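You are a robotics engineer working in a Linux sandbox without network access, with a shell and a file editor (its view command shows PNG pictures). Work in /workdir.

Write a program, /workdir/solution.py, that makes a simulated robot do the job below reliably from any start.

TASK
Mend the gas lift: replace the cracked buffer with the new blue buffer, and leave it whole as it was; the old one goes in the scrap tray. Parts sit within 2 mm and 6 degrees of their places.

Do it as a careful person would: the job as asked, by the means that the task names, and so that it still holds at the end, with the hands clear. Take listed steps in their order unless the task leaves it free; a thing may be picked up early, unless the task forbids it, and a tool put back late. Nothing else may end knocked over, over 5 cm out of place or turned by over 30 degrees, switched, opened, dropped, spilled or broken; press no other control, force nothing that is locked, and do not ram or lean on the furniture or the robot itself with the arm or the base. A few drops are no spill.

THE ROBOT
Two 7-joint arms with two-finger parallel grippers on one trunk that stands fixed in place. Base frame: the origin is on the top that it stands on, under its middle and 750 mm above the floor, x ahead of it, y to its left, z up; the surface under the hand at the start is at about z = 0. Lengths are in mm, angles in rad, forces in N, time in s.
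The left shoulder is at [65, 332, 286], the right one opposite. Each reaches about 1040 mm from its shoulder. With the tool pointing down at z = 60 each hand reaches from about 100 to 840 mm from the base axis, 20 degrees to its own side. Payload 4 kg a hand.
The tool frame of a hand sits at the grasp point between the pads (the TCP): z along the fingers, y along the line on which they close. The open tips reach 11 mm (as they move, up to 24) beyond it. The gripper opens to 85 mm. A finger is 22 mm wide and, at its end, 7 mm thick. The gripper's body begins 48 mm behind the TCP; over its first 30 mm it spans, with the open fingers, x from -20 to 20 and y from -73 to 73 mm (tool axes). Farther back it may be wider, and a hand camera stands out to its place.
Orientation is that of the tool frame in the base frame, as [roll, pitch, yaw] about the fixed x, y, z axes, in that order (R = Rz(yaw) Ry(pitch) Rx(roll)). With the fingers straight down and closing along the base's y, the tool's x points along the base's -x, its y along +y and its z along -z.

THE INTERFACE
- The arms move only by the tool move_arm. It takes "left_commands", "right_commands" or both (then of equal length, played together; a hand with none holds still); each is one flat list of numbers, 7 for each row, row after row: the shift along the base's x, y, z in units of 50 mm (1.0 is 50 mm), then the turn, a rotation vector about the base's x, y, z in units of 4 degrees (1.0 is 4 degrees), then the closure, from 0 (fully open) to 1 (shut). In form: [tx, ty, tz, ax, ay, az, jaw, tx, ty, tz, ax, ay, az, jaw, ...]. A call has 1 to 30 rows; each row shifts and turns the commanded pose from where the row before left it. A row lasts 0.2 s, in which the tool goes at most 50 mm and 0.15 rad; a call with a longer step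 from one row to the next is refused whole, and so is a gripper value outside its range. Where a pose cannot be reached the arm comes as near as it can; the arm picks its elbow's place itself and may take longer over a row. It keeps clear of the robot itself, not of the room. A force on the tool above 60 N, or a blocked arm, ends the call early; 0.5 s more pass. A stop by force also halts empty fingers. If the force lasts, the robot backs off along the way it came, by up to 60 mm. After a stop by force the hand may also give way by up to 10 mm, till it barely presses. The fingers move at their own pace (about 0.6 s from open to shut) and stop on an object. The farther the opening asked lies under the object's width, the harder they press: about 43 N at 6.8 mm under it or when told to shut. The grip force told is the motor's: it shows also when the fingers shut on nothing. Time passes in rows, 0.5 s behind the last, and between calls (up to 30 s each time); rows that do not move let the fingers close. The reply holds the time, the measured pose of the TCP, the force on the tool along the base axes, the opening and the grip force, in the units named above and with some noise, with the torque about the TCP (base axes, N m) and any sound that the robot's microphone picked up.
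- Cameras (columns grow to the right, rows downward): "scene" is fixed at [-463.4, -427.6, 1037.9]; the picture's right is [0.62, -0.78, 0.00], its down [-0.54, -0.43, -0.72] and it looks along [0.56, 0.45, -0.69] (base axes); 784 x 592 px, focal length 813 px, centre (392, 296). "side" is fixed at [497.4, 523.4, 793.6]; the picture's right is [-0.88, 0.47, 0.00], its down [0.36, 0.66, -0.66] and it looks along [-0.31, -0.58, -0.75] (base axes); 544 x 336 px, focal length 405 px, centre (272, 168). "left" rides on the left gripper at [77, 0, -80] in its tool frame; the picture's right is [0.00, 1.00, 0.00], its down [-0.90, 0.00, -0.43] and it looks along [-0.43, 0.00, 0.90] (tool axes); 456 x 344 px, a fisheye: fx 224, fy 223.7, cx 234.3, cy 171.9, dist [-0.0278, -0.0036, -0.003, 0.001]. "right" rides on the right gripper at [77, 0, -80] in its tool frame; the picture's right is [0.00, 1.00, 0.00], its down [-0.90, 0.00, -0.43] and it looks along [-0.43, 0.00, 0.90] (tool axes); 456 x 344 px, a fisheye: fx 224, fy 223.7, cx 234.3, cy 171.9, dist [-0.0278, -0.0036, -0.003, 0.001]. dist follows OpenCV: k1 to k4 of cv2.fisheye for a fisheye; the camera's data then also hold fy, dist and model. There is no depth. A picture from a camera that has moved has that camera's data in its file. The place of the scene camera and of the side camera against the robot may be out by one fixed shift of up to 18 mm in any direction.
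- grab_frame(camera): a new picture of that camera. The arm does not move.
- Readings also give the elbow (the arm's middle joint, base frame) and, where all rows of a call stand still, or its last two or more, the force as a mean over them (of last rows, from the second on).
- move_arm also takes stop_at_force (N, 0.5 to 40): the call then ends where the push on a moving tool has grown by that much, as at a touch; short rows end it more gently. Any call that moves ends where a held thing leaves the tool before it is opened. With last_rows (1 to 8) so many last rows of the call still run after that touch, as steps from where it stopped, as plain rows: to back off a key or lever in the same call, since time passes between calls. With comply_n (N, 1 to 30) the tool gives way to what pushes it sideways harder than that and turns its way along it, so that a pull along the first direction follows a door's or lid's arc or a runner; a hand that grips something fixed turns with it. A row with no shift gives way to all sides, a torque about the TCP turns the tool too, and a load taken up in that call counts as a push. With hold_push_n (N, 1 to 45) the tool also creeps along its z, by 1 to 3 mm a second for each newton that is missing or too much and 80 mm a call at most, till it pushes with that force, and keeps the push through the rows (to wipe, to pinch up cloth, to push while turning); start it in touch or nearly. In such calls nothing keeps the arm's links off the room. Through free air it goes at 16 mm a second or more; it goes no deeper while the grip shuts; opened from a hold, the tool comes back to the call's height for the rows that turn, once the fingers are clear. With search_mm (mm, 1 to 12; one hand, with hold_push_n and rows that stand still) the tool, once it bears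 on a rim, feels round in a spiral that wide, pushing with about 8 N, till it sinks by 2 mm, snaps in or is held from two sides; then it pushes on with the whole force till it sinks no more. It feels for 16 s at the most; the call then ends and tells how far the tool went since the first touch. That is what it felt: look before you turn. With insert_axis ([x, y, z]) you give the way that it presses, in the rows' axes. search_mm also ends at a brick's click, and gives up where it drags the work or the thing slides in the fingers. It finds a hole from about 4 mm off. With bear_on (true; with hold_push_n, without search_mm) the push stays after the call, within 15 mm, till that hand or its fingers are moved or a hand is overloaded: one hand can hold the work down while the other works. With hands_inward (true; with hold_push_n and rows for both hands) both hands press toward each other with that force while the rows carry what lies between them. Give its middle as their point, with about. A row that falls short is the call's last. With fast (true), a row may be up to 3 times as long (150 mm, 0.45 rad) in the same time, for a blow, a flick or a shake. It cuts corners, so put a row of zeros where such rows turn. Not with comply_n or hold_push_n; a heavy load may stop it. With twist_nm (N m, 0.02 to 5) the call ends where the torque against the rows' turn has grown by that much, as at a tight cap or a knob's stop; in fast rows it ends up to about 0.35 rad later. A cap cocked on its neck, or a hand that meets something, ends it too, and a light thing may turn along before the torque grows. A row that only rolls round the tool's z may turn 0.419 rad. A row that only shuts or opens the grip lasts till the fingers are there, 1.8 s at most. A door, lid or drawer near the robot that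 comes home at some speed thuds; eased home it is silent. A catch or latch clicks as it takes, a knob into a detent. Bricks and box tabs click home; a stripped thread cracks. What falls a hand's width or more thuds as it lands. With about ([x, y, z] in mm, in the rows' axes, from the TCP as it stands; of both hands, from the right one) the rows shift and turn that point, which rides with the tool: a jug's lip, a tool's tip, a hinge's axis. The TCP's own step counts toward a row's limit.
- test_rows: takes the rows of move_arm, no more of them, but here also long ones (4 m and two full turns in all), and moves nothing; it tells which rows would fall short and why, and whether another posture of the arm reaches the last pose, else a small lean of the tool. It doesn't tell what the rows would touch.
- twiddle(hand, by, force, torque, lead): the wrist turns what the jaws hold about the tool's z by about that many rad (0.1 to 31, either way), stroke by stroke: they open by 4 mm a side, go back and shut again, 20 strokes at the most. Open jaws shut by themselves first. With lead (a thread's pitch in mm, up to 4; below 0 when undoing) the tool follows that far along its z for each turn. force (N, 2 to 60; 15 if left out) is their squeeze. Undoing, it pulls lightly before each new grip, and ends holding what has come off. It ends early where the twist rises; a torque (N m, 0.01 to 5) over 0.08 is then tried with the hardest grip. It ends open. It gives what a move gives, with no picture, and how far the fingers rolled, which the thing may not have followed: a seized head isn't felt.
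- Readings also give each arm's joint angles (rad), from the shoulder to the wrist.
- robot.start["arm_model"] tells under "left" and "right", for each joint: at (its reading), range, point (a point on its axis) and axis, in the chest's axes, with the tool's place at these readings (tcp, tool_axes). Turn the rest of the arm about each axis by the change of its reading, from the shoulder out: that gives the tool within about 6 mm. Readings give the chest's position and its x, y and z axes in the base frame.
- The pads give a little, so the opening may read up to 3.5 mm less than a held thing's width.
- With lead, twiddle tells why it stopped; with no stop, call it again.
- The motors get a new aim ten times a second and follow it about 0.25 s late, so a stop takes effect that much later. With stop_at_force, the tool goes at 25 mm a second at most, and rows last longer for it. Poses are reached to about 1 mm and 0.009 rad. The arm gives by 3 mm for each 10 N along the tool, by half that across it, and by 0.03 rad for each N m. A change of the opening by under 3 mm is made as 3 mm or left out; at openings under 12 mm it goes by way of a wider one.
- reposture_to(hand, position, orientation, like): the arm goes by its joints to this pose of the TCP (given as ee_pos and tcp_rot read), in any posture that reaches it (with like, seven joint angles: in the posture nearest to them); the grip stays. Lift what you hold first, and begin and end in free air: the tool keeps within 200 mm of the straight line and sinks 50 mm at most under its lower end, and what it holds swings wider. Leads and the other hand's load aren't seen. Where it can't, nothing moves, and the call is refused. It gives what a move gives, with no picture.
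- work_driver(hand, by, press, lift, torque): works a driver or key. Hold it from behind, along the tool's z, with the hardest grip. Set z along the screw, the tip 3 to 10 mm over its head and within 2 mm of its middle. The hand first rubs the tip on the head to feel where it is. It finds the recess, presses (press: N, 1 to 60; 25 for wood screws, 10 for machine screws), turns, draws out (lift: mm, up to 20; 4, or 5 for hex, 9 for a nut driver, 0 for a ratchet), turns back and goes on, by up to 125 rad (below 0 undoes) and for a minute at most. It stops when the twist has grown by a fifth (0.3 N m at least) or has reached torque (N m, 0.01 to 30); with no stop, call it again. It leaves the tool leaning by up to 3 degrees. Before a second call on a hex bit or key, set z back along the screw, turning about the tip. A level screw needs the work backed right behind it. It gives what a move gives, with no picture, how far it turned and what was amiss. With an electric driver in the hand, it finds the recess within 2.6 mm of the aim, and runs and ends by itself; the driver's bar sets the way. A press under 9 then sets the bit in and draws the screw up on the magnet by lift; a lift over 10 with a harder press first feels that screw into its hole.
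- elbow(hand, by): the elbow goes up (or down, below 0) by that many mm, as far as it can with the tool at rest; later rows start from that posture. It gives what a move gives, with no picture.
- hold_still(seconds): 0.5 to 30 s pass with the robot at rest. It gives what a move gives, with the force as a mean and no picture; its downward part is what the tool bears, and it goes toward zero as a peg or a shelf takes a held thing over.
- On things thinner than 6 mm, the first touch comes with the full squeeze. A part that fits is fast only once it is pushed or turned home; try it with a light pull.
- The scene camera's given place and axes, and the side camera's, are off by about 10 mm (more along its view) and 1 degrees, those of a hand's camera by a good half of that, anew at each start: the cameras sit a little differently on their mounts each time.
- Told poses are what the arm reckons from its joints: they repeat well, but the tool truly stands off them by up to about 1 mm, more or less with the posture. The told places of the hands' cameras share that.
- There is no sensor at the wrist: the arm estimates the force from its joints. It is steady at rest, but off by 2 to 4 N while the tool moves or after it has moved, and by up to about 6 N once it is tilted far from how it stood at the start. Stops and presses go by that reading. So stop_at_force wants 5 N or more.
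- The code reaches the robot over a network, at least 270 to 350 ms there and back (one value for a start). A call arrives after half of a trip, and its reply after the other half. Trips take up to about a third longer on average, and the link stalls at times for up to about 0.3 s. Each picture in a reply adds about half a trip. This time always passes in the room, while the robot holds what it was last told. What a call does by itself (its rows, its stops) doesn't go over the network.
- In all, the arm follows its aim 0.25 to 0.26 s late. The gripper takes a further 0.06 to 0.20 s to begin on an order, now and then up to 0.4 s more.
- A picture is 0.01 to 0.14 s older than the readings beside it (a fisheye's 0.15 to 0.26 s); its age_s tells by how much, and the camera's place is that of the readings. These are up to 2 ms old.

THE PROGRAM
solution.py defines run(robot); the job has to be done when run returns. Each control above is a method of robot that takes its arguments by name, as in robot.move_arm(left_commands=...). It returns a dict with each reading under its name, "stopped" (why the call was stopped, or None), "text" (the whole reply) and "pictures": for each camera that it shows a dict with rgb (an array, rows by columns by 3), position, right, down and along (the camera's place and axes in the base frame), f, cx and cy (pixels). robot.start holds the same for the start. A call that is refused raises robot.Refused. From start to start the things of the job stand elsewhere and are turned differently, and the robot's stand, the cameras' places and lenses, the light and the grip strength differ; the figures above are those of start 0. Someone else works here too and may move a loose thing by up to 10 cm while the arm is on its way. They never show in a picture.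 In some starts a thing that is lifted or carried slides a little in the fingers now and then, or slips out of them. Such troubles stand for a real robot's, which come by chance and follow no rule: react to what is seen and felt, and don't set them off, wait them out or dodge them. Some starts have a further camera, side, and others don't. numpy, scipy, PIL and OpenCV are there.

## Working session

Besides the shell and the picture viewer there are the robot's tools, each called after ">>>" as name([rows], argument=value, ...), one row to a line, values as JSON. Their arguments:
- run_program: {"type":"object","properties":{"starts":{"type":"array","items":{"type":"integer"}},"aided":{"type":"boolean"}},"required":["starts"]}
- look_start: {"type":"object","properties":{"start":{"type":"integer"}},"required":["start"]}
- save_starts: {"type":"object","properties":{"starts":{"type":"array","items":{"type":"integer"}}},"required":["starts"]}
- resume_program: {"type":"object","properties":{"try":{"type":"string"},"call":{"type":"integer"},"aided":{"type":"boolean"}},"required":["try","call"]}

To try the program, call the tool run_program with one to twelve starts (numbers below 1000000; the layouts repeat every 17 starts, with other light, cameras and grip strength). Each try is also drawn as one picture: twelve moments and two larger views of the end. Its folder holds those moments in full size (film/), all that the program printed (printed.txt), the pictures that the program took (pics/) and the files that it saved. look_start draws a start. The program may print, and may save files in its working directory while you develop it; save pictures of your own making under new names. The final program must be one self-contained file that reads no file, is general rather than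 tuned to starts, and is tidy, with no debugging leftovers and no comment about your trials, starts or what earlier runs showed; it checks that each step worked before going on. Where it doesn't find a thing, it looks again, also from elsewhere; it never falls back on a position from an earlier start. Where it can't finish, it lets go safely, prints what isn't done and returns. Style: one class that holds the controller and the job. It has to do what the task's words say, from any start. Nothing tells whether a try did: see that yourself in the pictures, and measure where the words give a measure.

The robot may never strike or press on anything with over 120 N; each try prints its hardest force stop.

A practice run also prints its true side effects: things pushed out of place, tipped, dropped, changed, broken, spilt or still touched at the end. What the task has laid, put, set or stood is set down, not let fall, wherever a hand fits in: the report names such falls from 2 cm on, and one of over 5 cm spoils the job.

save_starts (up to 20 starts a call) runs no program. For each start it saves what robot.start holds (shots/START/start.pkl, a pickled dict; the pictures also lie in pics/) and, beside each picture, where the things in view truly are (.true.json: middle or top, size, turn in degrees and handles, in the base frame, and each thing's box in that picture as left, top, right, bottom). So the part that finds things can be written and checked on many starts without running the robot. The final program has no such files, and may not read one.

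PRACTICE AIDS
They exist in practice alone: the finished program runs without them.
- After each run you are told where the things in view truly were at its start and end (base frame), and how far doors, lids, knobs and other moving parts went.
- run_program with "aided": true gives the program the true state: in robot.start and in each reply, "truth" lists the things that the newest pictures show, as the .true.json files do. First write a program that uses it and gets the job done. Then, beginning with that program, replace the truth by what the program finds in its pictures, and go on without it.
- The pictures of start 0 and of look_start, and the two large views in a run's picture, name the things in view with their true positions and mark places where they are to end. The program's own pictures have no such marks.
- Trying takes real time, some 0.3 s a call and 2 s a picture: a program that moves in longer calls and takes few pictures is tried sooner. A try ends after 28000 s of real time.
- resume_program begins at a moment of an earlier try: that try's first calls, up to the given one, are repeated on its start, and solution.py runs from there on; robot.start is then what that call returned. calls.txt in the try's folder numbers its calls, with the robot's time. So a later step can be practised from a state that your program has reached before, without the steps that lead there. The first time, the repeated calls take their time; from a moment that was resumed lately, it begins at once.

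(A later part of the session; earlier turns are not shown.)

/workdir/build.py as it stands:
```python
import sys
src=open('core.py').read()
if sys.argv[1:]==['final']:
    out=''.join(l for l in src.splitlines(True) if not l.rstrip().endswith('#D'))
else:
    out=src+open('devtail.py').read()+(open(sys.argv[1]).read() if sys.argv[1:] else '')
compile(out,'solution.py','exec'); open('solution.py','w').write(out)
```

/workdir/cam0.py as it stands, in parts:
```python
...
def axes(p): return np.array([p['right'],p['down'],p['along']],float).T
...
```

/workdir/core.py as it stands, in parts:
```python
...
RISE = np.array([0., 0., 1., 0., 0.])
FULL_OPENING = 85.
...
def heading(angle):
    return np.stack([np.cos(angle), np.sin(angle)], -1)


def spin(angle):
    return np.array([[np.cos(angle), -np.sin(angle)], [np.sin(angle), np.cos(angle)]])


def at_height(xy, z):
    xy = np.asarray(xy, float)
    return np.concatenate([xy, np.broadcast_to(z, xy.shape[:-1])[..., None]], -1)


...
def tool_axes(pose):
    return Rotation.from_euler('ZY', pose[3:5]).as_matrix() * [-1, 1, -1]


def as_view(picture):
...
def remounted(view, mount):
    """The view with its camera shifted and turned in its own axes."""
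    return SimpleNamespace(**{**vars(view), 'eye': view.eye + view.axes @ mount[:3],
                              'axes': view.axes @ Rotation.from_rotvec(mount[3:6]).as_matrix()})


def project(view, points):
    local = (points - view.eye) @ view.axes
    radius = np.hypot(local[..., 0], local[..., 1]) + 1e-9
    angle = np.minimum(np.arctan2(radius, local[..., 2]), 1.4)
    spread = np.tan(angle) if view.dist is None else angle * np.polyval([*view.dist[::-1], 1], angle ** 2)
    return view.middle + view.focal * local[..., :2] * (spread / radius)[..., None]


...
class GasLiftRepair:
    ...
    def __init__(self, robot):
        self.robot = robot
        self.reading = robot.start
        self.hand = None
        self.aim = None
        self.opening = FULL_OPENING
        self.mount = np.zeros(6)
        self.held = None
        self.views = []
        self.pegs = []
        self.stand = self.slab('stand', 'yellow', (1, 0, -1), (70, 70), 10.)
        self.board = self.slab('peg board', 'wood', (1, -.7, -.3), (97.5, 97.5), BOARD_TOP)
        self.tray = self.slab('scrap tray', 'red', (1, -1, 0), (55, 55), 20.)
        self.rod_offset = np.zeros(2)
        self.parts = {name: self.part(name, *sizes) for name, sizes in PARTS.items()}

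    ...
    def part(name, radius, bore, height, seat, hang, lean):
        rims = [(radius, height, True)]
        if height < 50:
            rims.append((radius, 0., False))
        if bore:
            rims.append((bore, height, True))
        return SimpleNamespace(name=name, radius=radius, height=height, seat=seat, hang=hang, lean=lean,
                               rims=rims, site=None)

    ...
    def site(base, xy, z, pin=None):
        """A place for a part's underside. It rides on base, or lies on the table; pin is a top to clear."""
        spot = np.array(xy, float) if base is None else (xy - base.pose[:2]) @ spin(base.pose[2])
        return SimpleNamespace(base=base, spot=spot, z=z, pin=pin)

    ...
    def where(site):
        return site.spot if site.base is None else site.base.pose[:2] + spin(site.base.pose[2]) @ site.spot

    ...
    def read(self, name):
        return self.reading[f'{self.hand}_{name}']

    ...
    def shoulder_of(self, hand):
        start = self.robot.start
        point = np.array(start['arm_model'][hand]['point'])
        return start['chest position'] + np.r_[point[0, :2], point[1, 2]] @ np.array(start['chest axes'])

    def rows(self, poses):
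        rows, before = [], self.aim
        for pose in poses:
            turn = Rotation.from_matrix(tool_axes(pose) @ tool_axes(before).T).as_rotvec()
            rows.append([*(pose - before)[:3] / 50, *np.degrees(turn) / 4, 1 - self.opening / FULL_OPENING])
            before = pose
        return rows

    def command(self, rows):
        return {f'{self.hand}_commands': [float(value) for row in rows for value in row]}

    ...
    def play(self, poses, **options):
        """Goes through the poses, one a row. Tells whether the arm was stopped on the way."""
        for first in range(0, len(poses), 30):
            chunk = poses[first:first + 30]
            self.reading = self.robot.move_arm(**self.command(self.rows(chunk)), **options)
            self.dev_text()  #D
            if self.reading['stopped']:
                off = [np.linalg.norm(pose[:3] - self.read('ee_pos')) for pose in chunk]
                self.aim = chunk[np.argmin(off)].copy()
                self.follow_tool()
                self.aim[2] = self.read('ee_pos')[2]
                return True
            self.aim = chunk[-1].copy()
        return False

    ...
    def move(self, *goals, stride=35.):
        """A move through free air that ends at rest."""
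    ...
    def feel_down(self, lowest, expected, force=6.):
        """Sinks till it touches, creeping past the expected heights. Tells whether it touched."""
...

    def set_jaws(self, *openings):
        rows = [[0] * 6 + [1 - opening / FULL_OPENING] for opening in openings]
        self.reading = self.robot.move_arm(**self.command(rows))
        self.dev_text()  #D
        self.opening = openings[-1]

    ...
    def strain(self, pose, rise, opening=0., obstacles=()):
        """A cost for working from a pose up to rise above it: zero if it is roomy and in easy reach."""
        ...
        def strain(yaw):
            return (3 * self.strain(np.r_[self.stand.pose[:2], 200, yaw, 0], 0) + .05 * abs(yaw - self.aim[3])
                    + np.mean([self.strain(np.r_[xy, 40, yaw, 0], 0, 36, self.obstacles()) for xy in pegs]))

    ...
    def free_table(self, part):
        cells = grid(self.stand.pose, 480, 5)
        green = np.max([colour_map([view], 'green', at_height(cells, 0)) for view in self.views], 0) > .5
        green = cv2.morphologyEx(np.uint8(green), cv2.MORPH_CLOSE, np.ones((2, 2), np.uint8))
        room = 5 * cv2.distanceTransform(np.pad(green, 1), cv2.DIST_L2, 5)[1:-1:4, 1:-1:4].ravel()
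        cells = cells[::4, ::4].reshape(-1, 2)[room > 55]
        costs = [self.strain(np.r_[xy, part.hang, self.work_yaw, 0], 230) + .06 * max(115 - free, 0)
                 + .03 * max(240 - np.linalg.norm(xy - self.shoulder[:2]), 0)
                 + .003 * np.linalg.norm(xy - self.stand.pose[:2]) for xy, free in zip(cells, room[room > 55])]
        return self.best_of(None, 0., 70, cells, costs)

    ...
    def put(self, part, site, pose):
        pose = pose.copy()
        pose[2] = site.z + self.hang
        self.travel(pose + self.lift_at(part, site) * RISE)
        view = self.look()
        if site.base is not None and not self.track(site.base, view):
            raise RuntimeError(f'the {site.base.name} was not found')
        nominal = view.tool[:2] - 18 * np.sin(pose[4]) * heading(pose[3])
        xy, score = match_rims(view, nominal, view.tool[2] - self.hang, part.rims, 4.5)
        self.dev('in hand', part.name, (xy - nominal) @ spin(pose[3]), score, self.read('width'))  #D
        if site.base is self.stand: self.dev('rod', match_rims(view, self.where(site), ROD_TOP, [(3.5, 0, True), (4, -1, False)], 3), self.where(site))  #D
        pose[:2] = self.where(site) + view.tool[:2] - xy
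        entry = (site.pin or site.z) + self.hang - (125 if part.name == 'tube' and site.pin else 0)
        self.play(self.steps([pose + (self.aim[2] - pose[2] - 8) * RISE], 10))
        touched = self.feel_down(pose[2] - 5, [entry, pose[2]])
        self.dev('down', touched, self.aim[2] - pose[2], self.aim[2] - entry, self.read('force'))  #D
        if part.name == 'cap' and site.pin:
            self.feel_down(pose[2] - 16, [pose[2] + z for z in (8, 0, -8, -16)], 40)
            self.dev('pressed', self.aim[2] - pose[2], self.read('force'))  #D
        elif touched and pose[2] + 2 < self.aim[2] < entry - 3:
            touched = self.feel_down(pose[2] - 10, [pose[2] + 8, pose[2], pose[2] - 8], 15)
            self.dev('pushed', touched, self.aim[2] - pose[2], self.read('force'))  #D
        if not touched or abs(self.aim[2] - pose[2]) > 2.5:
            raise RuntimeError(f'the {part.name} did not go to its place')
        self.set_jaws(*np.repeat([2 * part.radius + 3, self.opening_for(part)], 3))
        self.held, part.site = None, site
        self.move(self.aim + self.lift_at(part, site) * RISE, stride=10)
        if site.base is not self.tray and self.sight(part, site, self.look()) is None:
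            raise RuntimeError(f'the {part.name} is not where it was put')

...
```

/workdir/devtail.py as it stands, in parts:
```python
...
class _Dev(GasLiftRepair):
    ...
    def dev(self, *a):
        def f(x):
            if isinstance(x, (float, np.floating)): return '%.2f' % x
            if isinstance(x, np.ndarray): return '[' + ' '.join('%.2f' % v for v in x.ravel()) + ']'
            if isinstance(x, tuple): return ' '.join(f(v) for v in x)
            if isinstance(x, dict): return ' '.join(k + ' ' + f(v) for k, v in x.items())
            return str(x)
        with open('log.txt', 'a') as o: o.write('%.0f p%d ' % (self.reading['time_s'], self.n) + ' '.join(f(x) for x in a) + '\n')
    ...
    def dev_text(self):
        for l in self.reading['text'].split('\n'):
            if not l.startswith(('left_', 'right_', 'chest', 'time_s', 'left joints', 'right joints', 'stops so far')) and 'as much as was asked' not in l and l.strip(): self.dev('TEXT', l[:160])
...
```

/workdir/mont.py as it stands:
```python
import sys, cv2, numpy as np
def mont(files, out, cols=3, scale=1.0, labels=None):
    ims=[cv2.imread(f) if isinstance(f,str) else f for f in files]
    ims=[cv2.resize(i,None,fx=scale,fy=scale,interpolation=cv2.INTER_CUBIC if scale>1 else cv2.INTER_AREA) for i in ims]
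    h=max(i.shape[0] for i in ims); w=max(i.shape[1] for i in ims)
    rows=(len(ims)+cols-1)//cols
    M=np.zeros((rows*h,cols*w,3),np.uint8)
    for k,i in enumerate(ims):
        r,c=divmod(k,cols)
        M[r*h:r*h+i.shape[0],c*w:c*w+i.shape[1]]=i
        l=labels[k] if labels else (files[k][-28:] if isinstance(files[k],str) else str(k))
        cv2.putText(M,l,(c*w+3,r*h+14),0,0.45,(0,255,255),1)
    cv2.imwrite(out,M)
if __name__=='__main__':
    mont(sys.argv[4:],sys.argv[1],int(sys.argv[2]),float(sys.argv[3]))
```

>>> run_program(starts=[0])

```text
start 0: the program ran to its end; ended at 525 s after 191 calls; force stops 0; side effects: gl buffer is still touched; picture: runs/016_start0/film.png
truly, at the start (base frame, mm): gas lift stand middle [309.0, 57.0, 105.0], turned -92.0 degrees; blue buffer middle [189.0, -187.0, 18.0], turned 158.0 degrees; outer tube middle [309.0, 57.0, 130.0], turned -92.0 degrees; thrust washer middle [309.0, 57.0, 197.0], turned -92.0 degrees; retaining cap middle [309.0, 57.0, 206.0], turned -92.0 degrees; scrap top [188.0, 229.0, 4.0], turned -104.0 degrees; gas lift leaflet middle [530.0, -26.0, 133.0], turned -100.0 degrees; peg board middle [253.0, -142.0, 13.0], turned -89.0 degrees
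truly, at the end (base frame, mm): gas lift stand middle [309.0, 57.0, 105.0], turned -92.0 degrees; blue buffer middle [309.0, 58.0, 217.0], turned -119.0 degrees; thrust washer middle [310.0, -80.0, 19.0], turned -92.0 degrees; ball bearing middle [317.0, -211.0, 12.0], turned -92.0 degrees; thrust washer middle [247.0, -142.0, 19.0], turned -92.0 degrees; outer tube middle [9.0, 179.0, 66.0], turned -92.0 degrees; thrust washer middle [314.0, -141.0, 19.0], turned -92.0 degrees; retaining cap middle [184.0, -94.0, 16.0], turned -93.0 degrees; cracked buffer middle [187.0, 233.0, 13.0], turned -92.0 degrees; scrap top [188.0, 230.0, 4.0], turned -104.0 degrees; gas lift leaflet middle [530.0, -26.0, 133.0], turned -100.0 degrees; scrap tray middle [188.0, 230.0, 15.0], turned -104.0 degrees; peg board middle [253.0, -142.0, 13.0], turned -89.0 degrees; orange work t-shirt middle [133.0, 642.0, 44.0], its own corners (two of the hem, then the upper outer ends) [[141.0, 548.0, 3.0], [115.0, 652.0, 2.0], [261.0, 561.0, 12.0], [73.0, 573.0, 1.0]], the middle of its top edge [165.0, 752.0, 5.0], 12% lying open
Not done: the new buffer did not go to its place.
```

```bash
cd /workdir && cat runs/016_start0/log.txt | cut -c1-170
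```

```text
0 p0 survey stand 0.78 peg board 0.85 scrap tray 0.79
0 p0 arm right 15.27 10.07
35 p7 calibration 7 0.88 [-6.05 2.65 9.71] [-5.00 0.01 -5.86] [308.67 57.09 -0.04 252.68 -143.05 0.02 100.23 94.68 -0.09 0.32]
35 p7 track stand [0.40 0.10 -0.00] 0.81
35 p7 rod offset [-0.11 0.45]
43 p8 track peg board [0.21 0.66 0.00] 1.00
43 p8 peg [60.39 -0.21] 0.43 0.00
43 p8 peg [-5.05 -0.19] 0.41 0.00
43 p8 peg [60.20 59.99] 0.40 0.00
43 p8 peg [-5.04 60.21] 0.46 0.00
43 p8 peg [-5.06 -60.22] 0.39 0.00
43 p8 peg [-65.79 -43.31] 0.29 0.64
43 p8 peg [-60.38 0.76] 0.18 0.00
43 p8 peg [85.27 -83.83] 0.13 0.00
43 p8 new buffer [188.90 -186.39] 0.79
43 p8 sites [181.64 -94.20 324.41 -200.59 282.12 -111.64] 0.00
43 p8 plan cap 0.00 [308.96 57.64 225.50 -0.30 0.00] [181.64 -94.20 35.50 -0.30 0.00]
48 p9 track stand [-0.37 -0.01 -0.00] 0.80
48 p9 sight cap [-0.55 0.20] 0.50
56 p9 grip cap 19.20 [0.9, -0.5, 1.0] [-0.09 -0.23 0.00]
60 p9 TEXT heard: pop
60 p9 lifted [1.8, -2.3, -2.7] [-0.09 -0.53 0.00]
67 p10 track peg board [0.41 -0.03 -0.00] 0.64
67 p10 in hand cap [-1.05 -0.33] 0.32 19.20
72 p10 down True 0.00 0.00 [1.1, -2.3, 1.9]
77 p11 track peg board [0.04 0.15 -0.00] 0.64
77 p11 sight cap [1.10 -0.20] 0.59
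77 p11 plan top washer 0.00 [308.59 57.63 216.50 -0.30 0.00] [313.73 -141.02 38.50 -0.30 0.00]
83 p12 track stand [0.07 0.13 0.00] 0.80
83 p12 sight top washer [0.40 -0.20] 0.61
91 p12 grip top washer 25.20 [1.8, 1.1, -0.1] [0.94 0.14 -0.40]
95 p12 lifted [0.7, 0.0, -2.9] [0.64 -0.46 -0.60]
102 p13 track peg board [-1.00 -0.06 0.00] 0.81
102 p13 in hand top washer [-0.38 -0.12] 0.37 25.20
108 p13 down True 0.20 -6.80 [2.4, -2.1, 2.0]
113 p14 track peg board [0.07 -0.02 0.00] 0.89
113 p14 sight top washer [1.15 0.40] 0.38
113 p14 sites [8.77 177.31 148.77 57.31 88.77 117.31] 1.21
113 p14 plan tube 0.00 [308.66 57.76 192.00 -0.30 0.00] [8.77 177.31 127.00 -0.30 0.00]
119 p15 track stand [-0.19 -0.37 0.00] 0.84
119 p15 sight tube [0.55 0.20] 0.63
134 p15 grip tube 48.40 [-0.2, 0.2, 0.2] [0.32 0.01 0.40]
137 p16 glint 153.74
169 p17 glint 152.28
201 p18 glint 150.48
231 p19 glint 146.64
262 p20 glint 143.85
294 p21 glint 159.17
326 p22 glint 5.79
337 p23 in hand tube [-0.19 -0.06] 0.30 48.40
343 p23 down True 1.00 1.00 [1.7, -0.5, -4.2]
348 p24 sight tube [0.55 0.95] 0.49
348 p24 plan upper washer 0.00 [308.48 57.39 208.30 -0.30 0.00] [247.37 -142.65 38.30 -0.30 0.00]
353 p25 track stand [0.22 0.25 -0.00] 0.90
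353 p25 sight upper washer [0.75 -0.75] 0.41
362 p25 grip upper washer 25.20 [2.1, -1.2, 0.8] [0.20 -0.05 -0.20]
366 p25 lifted [2.1, -0.6, -1.3] [0.20 0.15 0.10]
373 p26 track peg board [0.51 0.10 0.00] 0.84
373 p26 in hand upper washer [0.97 0.09] 0.37 25.20
379 p26 down True -0.00 -7.00 [1.2, 0.1, -0.1]
384 p27 track peg board [-0.10 0.08 -0.00] 0.84
384 p27 sight upper washer [-0.40 0.00] 0.38
384 p27 sites [314.56 -210.64] 0.00
384 p27 plan bearing 0.00 [308.70 57.65 207.50 -0.30 0.00] [314.56 -210.64 34.50 -0.30 0.00]
389 p28 track stand [0.00 -0.09 -0.00] 0.90
389 p28 sight bearing [0.75 0.00] 0.24
398 p28 grip bearing 21.10 [0.8, 1.9, -0.9] [-0.20 -0.36 0.30]
402 p28 lifted [1.8, -2.7, -0.9] [-0.40 -0.16 -0.10]
409 p29 track peg board [-0.54 -0.22 -0.00] 0.79
409 p29 in hand bearing [-0.78 -0.03] 0.28 21.10
414 p29 down True 0.10 0.10 [2.4, 0.7, 0.0]
419 p30 track peg board [-0.15 -0.09 -0.00] 0.96
419 p30 sight bearing [2.60 -0.55] 0.39
419 p30 plan lower washer 0.00 [308.70 57.56 199.50 -0.30 0.00] [310.91 -81.06 37.50 -0.30 0.00]
425 p31 track stand [-0.12 -0.23 -0.00] 0.90
425 p31 sight lower washer [0.35 -0.55] 0.33
433 p31 grip lower washer 24.80 [1.3, 1.2, 1.2] [-0.38 0.17 0.00]
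437 p31 lifted [1.7, -1.7, -2.3] [-0.38 -0.13 0.50]
444 p32 track peg board [-0.11 0.39 0.00] 0.82
444 p32 in hand lower washer [0.83 -0.16] 0.36 24.80
450 p32 down True 0.10 -6.90 [0.9, -0.5, -1.1]
455 p33 track peg board [0.24 -0.08 0.00] 0.89
455 p33 sight lower washer [-0.75 -0.20] 0.34
455 p33 plan cracked buffer 0.00 [308.58 57.33 190.00 -0.30 0.00] [194.00 228.00 32.00 -0.30 0.00]
460 p34 track stand [0.12 0.26 0.00] 0.92
460 p34 sight cracked buffer [-0.75 0.00] 0.32
469 p34 grip cracked buffer 21.10 [1.8, 1.3, 0.0] [0.80 -0.09 0.00]
473 p34 lifted [-0.8, -0.2, -3.0] [0.60 0.11 0.90]
481 p35 track tray [186.00 232.00 1.31] 0.82
481 p35 in hand cracked buffer [-0.72 -0.22] 0.30 21.10
488 p35 down True -0.10 -26.10 [1.4, 0.8, -0.4]
494 p35 plan new buffer 2.53 [188.93 -182.67 38.85 -1.77 -0.22] [304.87 58.78 191.85 -0.30 -0.22]
500 p36 track peg board [0.87 -0.95 -0.00] 0.92
500 p36 sight new buffer [-0.40 0.20] 0.60
509 p36 grip new buffer 19.60 [1.1, 0.3, -0.5] [0.89 -0.13 0.05]
513 p36 lifted [1.3, -1.3, -1.5] [0.49 -0.13 0.25]
520 p37 track stand [0.28 -0.22 0.00] 0.91
520 p37 in hand new buffer [0.41 -0.66] 0.31 19.60
520 p37 rod [307.69 57.57] 0.41 [308.99 57.37]
525 p37 down True 45.55 -1.45 [-0.2, -2.9, -0.1]
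525 p37 END
```

View /workdir/runs/016_start0/film.png

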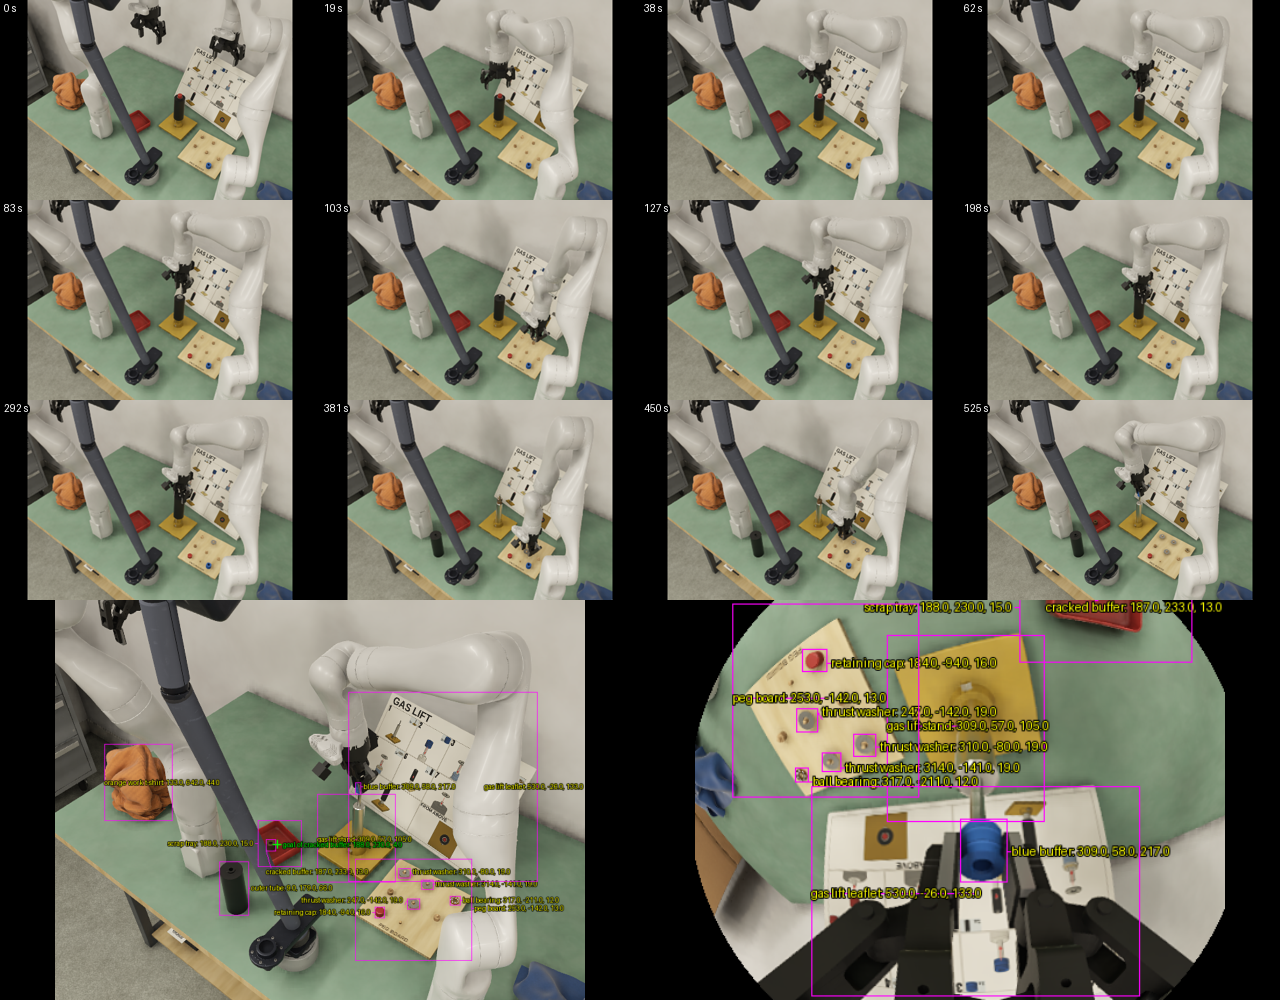

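```bash
cd /workdir && ls runs/016_start0/pics | tail -4; cat runs/016_start0/pics/$(ls runs/016_start0/pics | grep json | tail -1) | head -c 600; echo; tail -8 runs/016_start0/calls.txt; cat > off.py <<'E'
import glob, json, importlib.util, numpy as np, cv2, ast
from mont import mont
np.set_printoptions(precision=2, suppress=True, linewidth=200)
from core import *
def pics(run):
    F=sorted(f for f in glob.glob(f'runs/{run}/pics/*.png') if not f.split('/')[-1].startswith('000'))
    return F
def load(run,n):
    P=[ast.literal_eval(l) for l in open(f'runs/{run}/poses.txt')][n-1]
    f=pics(run)[n-1]; j=json.load(open(f[:-4]+'.json'))
    j['rgb']=cv2.imread(f)[...,::-1].copy(); v=as_view(j)
    v.tool=v.eye+v.axes@np.array([0,.9042*77-.4272*80,.4272*77+.9042*80])
    v=remounted(v,np.array(P[2])); v.aim=np.array(P[3]); v.hang=P[4]; v.held=P[5]; v.q=P[6]; v.elbow=P[7]
    return v
def crop(v,X,half=45,k=4,pts=None):
    im=cv2.resize(v.rgb[...,::-1],None,fx=k,fy=k,interpolation=cv2.INTER_CUBIC)
    if pts is not None:
        for a in project(v,pts): cv2.circle(im,tuple(((a+.5)*k-.5).round().astype(int)),1,(255,0,255),-1)
    im=cv2.copyMakeBorder(im,*[half*k]*4,cv2.BORDER_CONSTANT)
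    x,y=(project(v,np.array(X,float))*k).astype(int); return im[max(y,0):y+2*half*k,max(x,0):x+2*half*k].copy()
def circ(xy,z,rims,n=32):
    return np.concatenate([at_height(np.array(xy)+r*heading(np.linspace(0,2*np.pi,n,endpoint=False)),z+h) for r,h,_ in rims])
E
cat > t8.py <<'E'
from off import *
R='016_start0'; ims=[]
for n,X in [(28,(309,57,188)),(29,None),(30,(315,-211,12)),(33,(310,-81,19)),(34,(309,57,180)),(35,None),(36,(189,-187,18)),(37,(309,57,230)),(10,None),(11,(183,-94,16)),(22,(309,57,225)),(25,(309,57,190))]:
    v=load(R,n); ims.append(crop(v,v.tool-[0,0,22] if X is None else X,half=45))
mont(ims,'v/m.png',4,1,[' ']*12)
E
python3 t8.py
```

```text
214_right.json
214_right.png
223_right.json
223_right.png
{"position": [216.8, 86.7, 327.4], "right": [0.3001, 0.9539, 0.0021], "down": [0.7469, -0.2364, 0.6214], "along": [0.5933, -0.185, -0.7834], "f": 224.0, "cx": 234.3, "cy": 171.9, "fy": 223.7, "dist": [-0.0278, -0.0036, -0.003, 0.001], "model": "fisheye", "age_s": 0.168}
184 508.8 s move_arm
185 512.8 s move_arm
186 514.8 s move_arm
187 515.1 s test_rows
188 520.4 s move_arm
189 520.7 s grab_frame
190 521.9 s move_arm
191 525.3 s move_armTraceback (most recent call last):
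  File "/workdir/t8.py", line 4, in <module>
    v=load(R,n); ims.append(crop(v,v.tool-[0,0,22] if X is None else X,half=45))
  File "/workdir/off.py", line 9, in load
    P=[ast.literal_eval(l) for l in open(f'runs/{run}/poses.txt')][n-1]
       ~~~~~~~~~~~~~~~~^^^
    return _convert(node_or_string)
    return tuple(map(_convert, node.elts))
    return _convert_signed_num(node)
    return _convert_num(node)
    _raise_malformed_node(node)
    ~~~~~~~~~~~~~~~~~~~~~^^^^^^
    raise ValueError(msg + f': {node!r}')
ValueError: malformed node or string on line 1: <ast.Call object at 0x7f1cd338e490>
```

View /workdir/v/m.png

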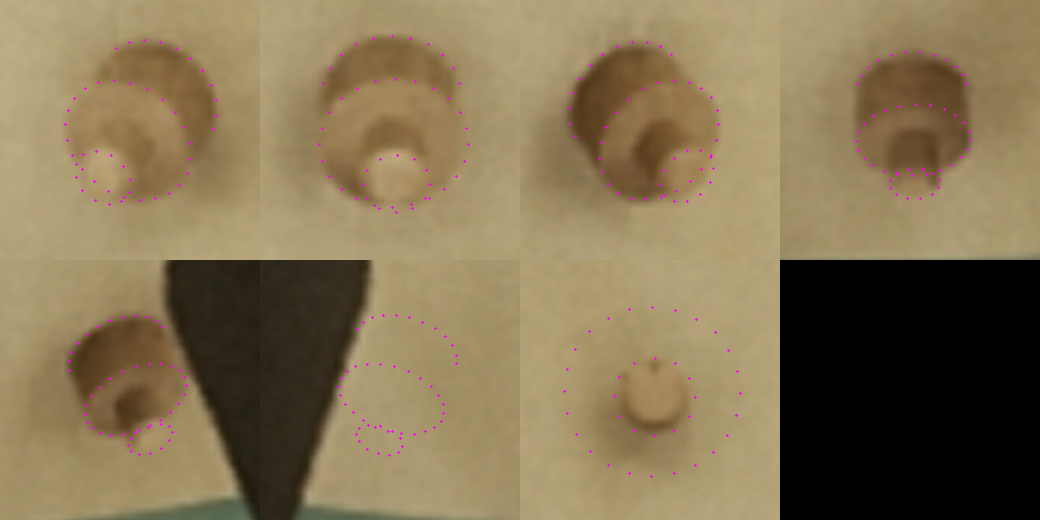

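```bash
cd /workdir && sed -i 's/ast.literal_eval(l)/eval(l)/' off.py && python3 t8.py && cat > p1.py <<'E'
def resume(robot, hand, opening):
    j=_Dev(robot); j.hand=hand; j.opening=opening
    A=Rotation.from_euler('xyz',j.read('tcp_rot')).as_matrix()*[-1,1,-1]
    y,p,r=Rotation.from_matrix(A).as_euler('ZYX'); j.aim=np.r_[j.read('ee_pos'),y,p]
    return j
def run(robot):
    j=resume(robot,'right',15); a=j.aim.copy(); print(a)
    for dx,dy in [(0,0),(.8,0),(1.6,0),(2.4,0),(-.8,0),(-1.6,0),(-2.4,0),(0,.8),(0,1.6),(0,-.8),(0,-1.6),(0,0)]:
        j.move(j.aim+(a[2]+12-j.aim[2])*RISE,stride=6); j.move(a+[dx,dy,12,0,0])
        t=j.feel_down(a[2]-9,[a[2],a[2]-7])
        print(dx,dy,t,np.array(j.read('ee_pos'))-a[:3],j.read('force'),j.read('width'))
    t=j.feel_down(a[2]-55,[a[2]-45,a[2]-3],15); print(t,np.array(j.read('ee_pos'))-a[:3],j.read('force'))
E
python3 build.py p1.py
```

```text
(no output)
```

View /workdir/v/m.png

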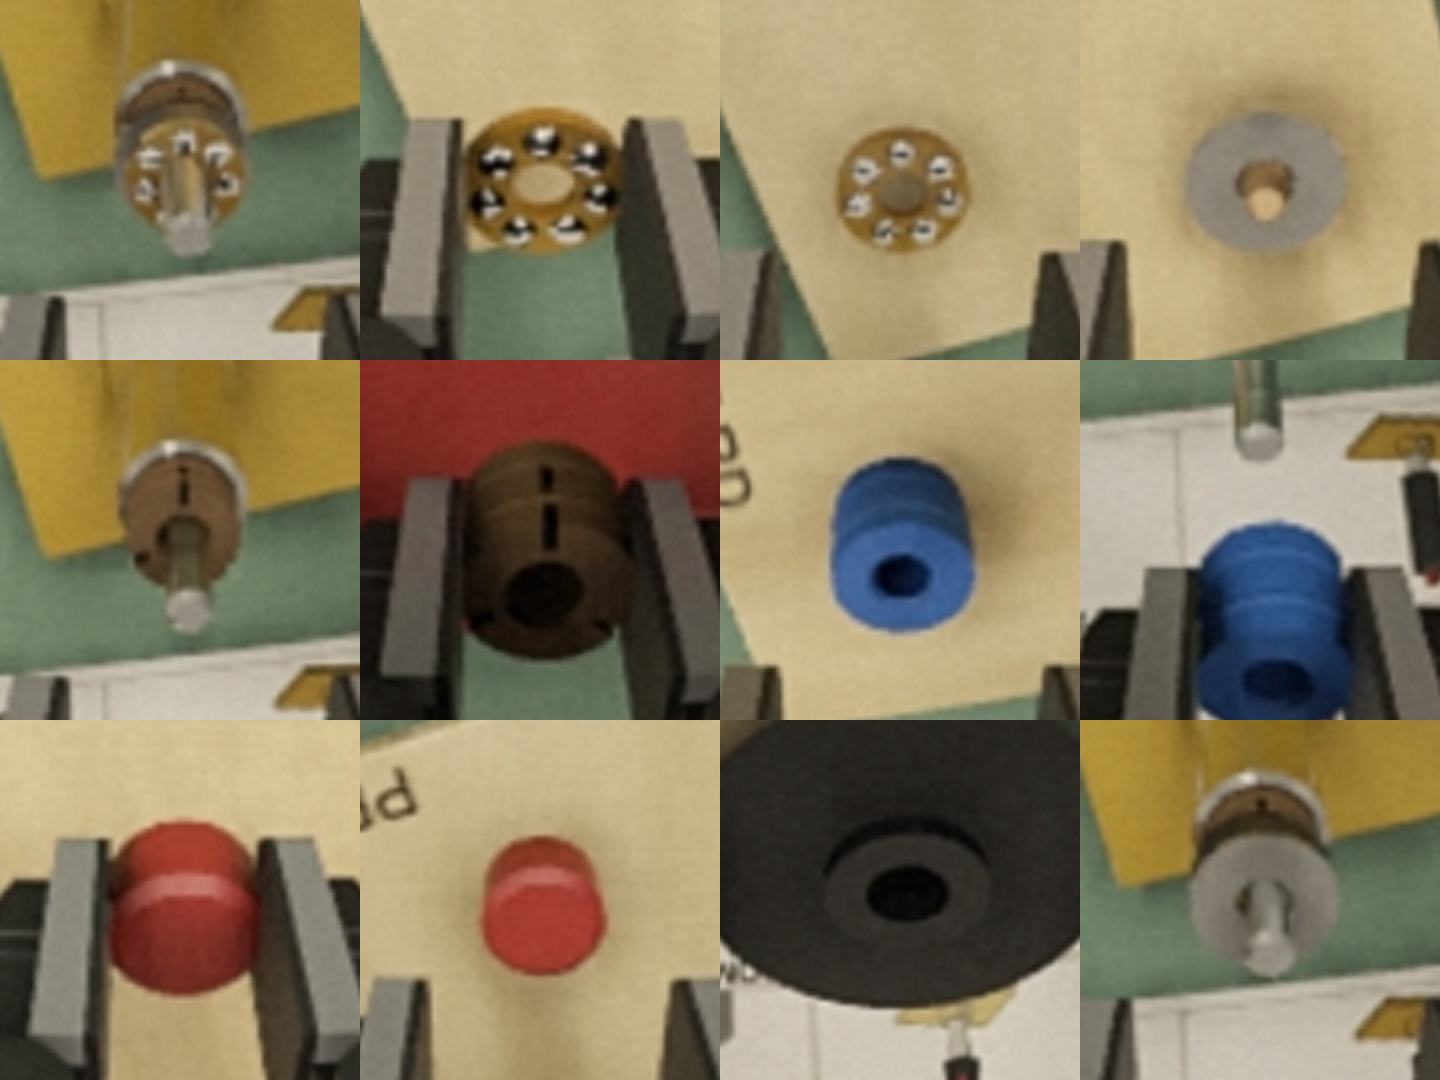

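>>> resume_program(try="016_start0", call=191)

```text
start 0: the program ran to its end; ended at 604 s after 37 calls; force stops 0; side effects: gl buffer is still touched; picture: runs/017_start0/film.png
truly, at the start (base frame, mm): gas lift stand middle [309.0, 57.0, 105.0], turned -92.0 degrees; blue buffer middle [189.0, -187.0, 18.0], turned 158.0 degrees; outer tube middle [309.0, 57.0, 130.0], turned -92.0 degrees; thrust washer middle [309.0, 57.0, 197.0], turned -92.0 degrees; retaining cap middle [309.0, 57.0, 206.0], turned -92.0 degrees; scrap top [188.0, 229.0, 4.0], turned -104.0 degrees; gas lift leaflet middle [530.0, -26.0, 133.0], turned -100.0 degrees; peg board middle [253.0, -142.0, 13.0], turned -89.0 degrees
truly, at the end (base frame, mm): gas lift stand middle [309.0, 57.0, 105.0], turned -92.0 degrees; blue buffer middle [309.0, 58.0, 216.0], turned -120.0 degrees; thrust washer middle [310.0, -80.0, 19.0], turned -92.0 degrees; ball bearing middle [317.0, -211.0, 12.0], turned -92.0 degrees; thrust washer middle [247.0, -142.0, 19.0], turned -92.0 degrees; outer tube middle [9.0, 179.0, 66.0], turned -92.0 degrees; thrust washer middle [314.0, -141.0, 19.0], turned -92.0 degrees; retaining cap middle [184.0, -94.0, 16.0], turned -93.0 degrees; cracked buffer middle [187.0, 233.0, 13.0], turned -92.0 degrees; scrap top [188.0, 230.0, 4.0], turned -104.0 degrees; gas lift leaflet middle [530.0, -26.0, 133.0], turned -100.0 degrees; scrap tray middle [188.0, 230.0, 15.0], turned -104.0 degrees; peg board middle [253.0, -142.0, 13.0], turned -89.0 degrees; orange work t-shirt middle [133.0, 642.0, 44.0], its own corners (two of the hem, then the upper outer ends) [[141.0, 548.0, 3.0], [115.0, 652.0, 2.0], [261.0, 561.0, 12.0],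 [73.0, 573.0, 1.0]], the middle of its top edge [165.0, 752.0, 5.0], 12% lying open
[304.9   59.5  237.3   -0.31  -0.22]
0 0 True [0.8 0.  3.1] [0.2, 0.8, 1.4] 19.6
0.8 0 True [ 0.3 -0.1 -0.1] [-0.9, -1.0, 0.0] 19.6
1.6 0 True [0.8 0.3 0.3] [-2.4, -0.8, -0.4] 19.6
2.4 0 True [ 2.8 -0.7  1.3] [-0.9, 0.9, -0.2] 19.6
-0.8 0 True [0.  0.1 3.1] [1.1, 1.0, 0.2] 19.6
-1.6 0 True [-1.  -0.4 -0.4] [2.0, -0.9, 0.4] 19.6
-2.4 0 True [-2.7  0.2  1.5] [0.8, -0.6, -0.2] 19.6
0 0.8 True [-0.3  0.5  0.5] [1.9, -0.1, -0.3] 19.6
0 1.6 True [-0.2  1.3  1.4] [1.3, 0.6, 2.6] 19.6
0 -0.8 False [ 0.1 -1.  -9.1] [-0.4, -1.0, -0.4] 21.1
0 -1.6 False [ 0.1 -1.5 -9.3] [1.6, 1.0, 1.1] 21.6
0 0 True [ 0.2 -0.4 -1.4] [0.6, -0.6, -0.6] 21.6
True [ 0.  -0.1 -0.9] [-0.6, 0.1, 0.1]
```

```bash
cd /workdir
python3 - <<'E'
s=open('/workdir/p1.py').read().split('def run')[0]
open('/workdir/p2.py','w').write(s+'''def run(robot):
    j=resume(robot,'right',15); a=j.aim.copy()
    for dx,dy in [(0,0),(2,0),(0,1.6),(-2,1),(1,-3.5)]:
        j.move(j.aim+(a[2]+12-j.aim[2])*RISE,stride=6); j.move(a+[dx,dy,12,0,0])
        t=j.feel_down(a[2]-9,[a[2],a[2]-7]); t0=j.reading['time_s']
        print(dx,dy,t,np.array(j.read('ee_pos'))-a[:3])
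        j.reading=robot.move_arm(**j.command(j.rows([j.aim]*2)),hold_push_n=8,search_mm=4,insert_axis=[0,0,-1])
        print('   ',j.reading['time_s']-t0,np.array(j.read('ee_pos'))-a[:3],j.read('force'),j.read('width'),[l for l in j.reading['text'].split('\\n') if not l.startswith(('left','right_','right joints','chest','time_s'))],j.reading['stopped'])
        j.aim[:3]=j.read('ee_pos'); j.play([j.aim]*3); print('   after',np.array(j.read('ee_pos'))-a[:3],j.read('force'))
''')
E
python3 build.py p2.py
```

```text
(no output)
```

>>> resume_program(try="016_start0", call=191)

```text
start 0: the program ran to its end; ended at 604 s after 25 calls; force stops 0; side effects: gl buffer is still touched; picture: runs/018_start0/film.png
truly, at the start (base frame, mm): gas lift stand middle [309.0, 57.0, 105.0], turned -92.0 degrees; blue buffer middle [189.0, -187.0, 18.0], turned 158.0 degrees; outer tube middle [309.0, 57.0, 130.0], turned -92.0 degrees; thrust washer middle [309.0, 57.0, 197.0], turned -92.0 degrees; retaining cap middle [309.0, 57.0, 206.0], turned -92.0 degrees; scrap top [188.0, 229.0, 4.0], turned -104.0 degrees; gas lift leaflet middle [530.0, -26.0, 133.0], turned -100.0 degrees; peg board middle [253.0, -142.0, 13.0], turned -89.0 degrees
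truly, at the end (base frame, mm): gas lift stand middle [309.0, 57.0, 105.0], turned -92.0 degrees; blue buffer middle [309.0, 57.0, 171.0], turned -121.0 degrees; thrust washer middle [310.0, -80.0, 19.0], turned -92.0 degrees; ball bearing middle [317.0, -211.0, 12.0], turned -92.0 degrees; thrust washer middle [247.0, -142.0, 19.0], turned -92.0 degrees; outer tube middle [9.0, 179.0, 66.0], turned -92.0 degrees; thrust washer middle [314.0, -141.0, 19.0], turned -92.0 degrees; retaining cap middle [184.0, -94.0, 16.0], turned -93.0 degrees; cracked buffer middle [187.0, 233.0, 13.0], turned -92.0 degrees; scrap top [188.0, 230.0, 4.0], turned -104.0 degrees; gas lift leaflet middle [530.0, -26.0, 133.0], turned -100.0 degrees; scrap tray middle [188.0, 230.0, 15.0], turned -104.0 degrees; peg board middle [253.0, -142.0, 13.0], turned -89.0 degrees; orange work t-shirt middle [133.0, 642.0, 44.0], its own corners (two of the hem, then the upper outer ends) [[141.0, 548.0, 3.0], [115.0, 652.0, 2.0], [261.0, 561.0, 12.0], [73.0, 573.0, 1.0]], the middle of its top edge [165.0, 752.0, 5.0], 12% lying open
0 0 True [0.8 0.  3.1]
    6.100000000000023 [  0.6  -1.  -45.7] [0.4, -0.1, 1.7] 21.6 ['the right tool went since the first touch: [-0.5, -1.3, -46.1]', 'stopped in row 2 (right hand): it sank and bears again, or is held from two sides; the commanded pose is now the measured one'] stopped in row 2 (right hand): it sank and bears again, or is held from two sides; the commanded pose is now the measured one
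   after [  0.7  -0.8 -45.7] [0.4, 0.2, 1.1]
2 0 True [ 2.2 -0.3  0.7]
    6.600000000000023 [  0.2  -1.1 -47.9] [0.4, 1.1, 0.4] 21.1 ['the right tool went since the first touch: [-1.8, -0.7, -48.5]', 'stopped in row 2 (right hand): it sank and bears again, or is held from two sides; the commanded pose is now the measured one'] stopped in row 2 (right hand): it sank and bears again, or is held from two sides; the commanded pose is now the measured one
   after [  0.2  -1.1 -47.9] [0.3, 1.1, -0.2]
0 1.6 True [ 0.1  1.4 -1.4]
    7.600000000000023 [  0.4  -0.8 -47.7] [1.8, -0.3, 2.8] 21.1 ['the right tool went since the first touch: [0.2, -2.1, -46.6]', 'stopped in row 2 (right hand): it sank and bears again, or is held from two sides; the commanded pose is now the measured one'] stopped in row 2 (right hand): it sank and bears again, or is held from two sides; the commanded pose is now the measured one
   after [  0.7  -0.7 -47.7] [2.1, 0.1, 2.2]
-2 1 True [-1.6  1.6 -0.7]
    8.300000000000068 [  0.3  -1.5 -47.9] [1.2, 0.0, 0.9] 21.1 ['the right tool went since the first touch: [1.9, -3.2, -47.0]', 'stopped in row 2 (right hand): it sank and bears again, or is held from two sides; the commanded pose is now the measured one'] stopped in row 2 (right hand): it sank and bears again, or is held from two sides; the commanded pose is now the measured one
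   after [  0.7  -1.4 -47.9] [1.8, 0.3, 0.3]
1 -3.5 True [ 0.8 -2.2 -2.7]
    5.699999999999932 [  0.   -1.2 -47.7] [-0.6, 1.7, -0.1] 21.1 ['the right tool went since the first touch: [-1.0, 0.8, -44.7]', 'stopped in row 2 (right hand): it sank and bears again, or is held from two sides; the commanded pose is now the measured one'] stopped in row 2 (right hand): it sank and bears again, or is held from two sides; the commanded pose is now the measured one
   after [  0.1  -1.1 -47.7] [-0.7, 1.2, -0.4]
```

```bash
cd /workdir
python3 - <<'E'
import re
s=open('/workdir/core.py').read()
def rep(a,b,n=1):
    global s
    assert s.count(a)>=1,a
    s=s.replace(a,b)
rep("""        rims = [(radius, height, True)]
        if height < 50:
            rims.append((radius, 0., False))
        if bore:
            rims.append((bore, height, True))
""","""        underside, face = (2., 4.) if name == 'bearing' else (0., height)
        rims = [(radius, face, True)]
        if name != 'tube':
            rims.append((radius, underside, False))
        if bore:
            rims.append((bore, face, True))
""")
rep("""        self.opening = FULL_OPENING
        self.shoulder =""","""        self.axes = axes
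        self.opening = FULL_OPENING
        self.shoulder =""")
rep("""        rows, before = [], self.aim
        for pose in poses:
            turn = Rotation.from_matrix(tool_axes(pose) @ tool_axes(before).T).as_rotvec()
            rows.append([*(pose - before)[:3] / 50, *np.degrees(turn) / 4, 1 - self.opening / FULL_OPENING])
            before = pose
""","""        rows, before, axes = [], self.aim, self.axes
        for pose in poses:
            turn = Rotation.from_matrix(tool_axes(pose) @ axes.T).as_rotvec()
            rows.append([*(pose - before)[:3] / 50, *np.degrees(turn) / 4, 1 - self.opening / FULL_OPENING])
            before, axes = pose, tool_axes(pose)
""")
rep("""                self.aim[2] = self.read('ee_pos')[2]
                return True
            self.aim = chunk[-1].copy()
""","""                self.aim[2], self.axes = self.read('ee_pos')[2], tool_axes(self.aim)
                return True
            self.aim, self.axes = chunk[-1].copy(), tool_axes(chunk[-1])
""")
rep("""    def set_jaws(""","""    def feel_in(self, force):
        \"\"\"Feels round for the rod or peg under the held part, and pushes the part down it.\"\"\"
        self.reading = self.robot.move_arm(**self.command(self.rows([self.aim] * 2)), hold_push_n=force,
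                                           search_mm=4, insert_axis=[0, 0, -1])
        self.dev_text()  #D
        self.aim[:3] = self.read('ee_pos')
        self.axes = Rotation.from_euler('xyz', self.read('tcp_rot')).as_matrix()

    def set_jaws(""")
rep("""        if part.name == 'cap' and site.pin:
            self.feel_down(pose[2] - 16, [pose[2] + z for z in (8, 0, -8, -16)], 40)
            self.dev('pressed', self.aim[2] - pose[2], self.read('force'))  #D
        elif touched and pose[2] + 2 < self.aim[2] < entry - 3:
            touched = self.feel_down(pose[2] - 10, [pose[2] + 8, pose[2], pose[2] - 8], 15)
            self.dev('pushed', touched, self.aim[2] - pose[2], self.read('force'))  #D
        if not touched or abs(self.aim[2] - pose[2]) > 2.5:
""","""        if site.pin and (self.aim[2] > pose[2] + 1.5 or part.name == 'cap'):
            self.feel_in(38 if part.name == 'cap' else 8)
            self.dev('felt in', self.aim[:3] - pose[:3], self.read('force'), self.read('width'))  #D
        if not touched or abs(self.aim[2] - pose[2]) > 3.5:
""")
rep("""        pose[:2] = self.where(site) + view.tool[:2] - xy
""","""        along, across = (xy - nominal) @ spin(pose[3])
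        self.jaw_middles.append(across)
        xy = nominal + spin(pose[3]) @ [along, np.median(self.jaw_middles)]
        pose[:2] = self.where(site) + view.tool[:2] - xy
""")
rep("""        self.pegs = []
""","""        self.pegs = []
        self.jaw_middles = [0.]
""")
rep("""                 + .03 * max(240 - np.linalg.norm(xy - self.shoulder[:2]), 0)
""","""                 + .03 * max(240 - np.linalg.norm(xy - posts, axis=1).min(), 0)
""")
rep("""        costs = [self.strain(np.r_[xy, part.hang""","""        posts = np.array([self.shoulder_of('left')[:2], self.shoulder_of('right')[:2], (0, 0)])
        costs = [self.strain(np.r_[xy, part.hang""")
open('/workdir/core.py','w').write(s)
E
python3 build.py
```

```text
(no output)
```

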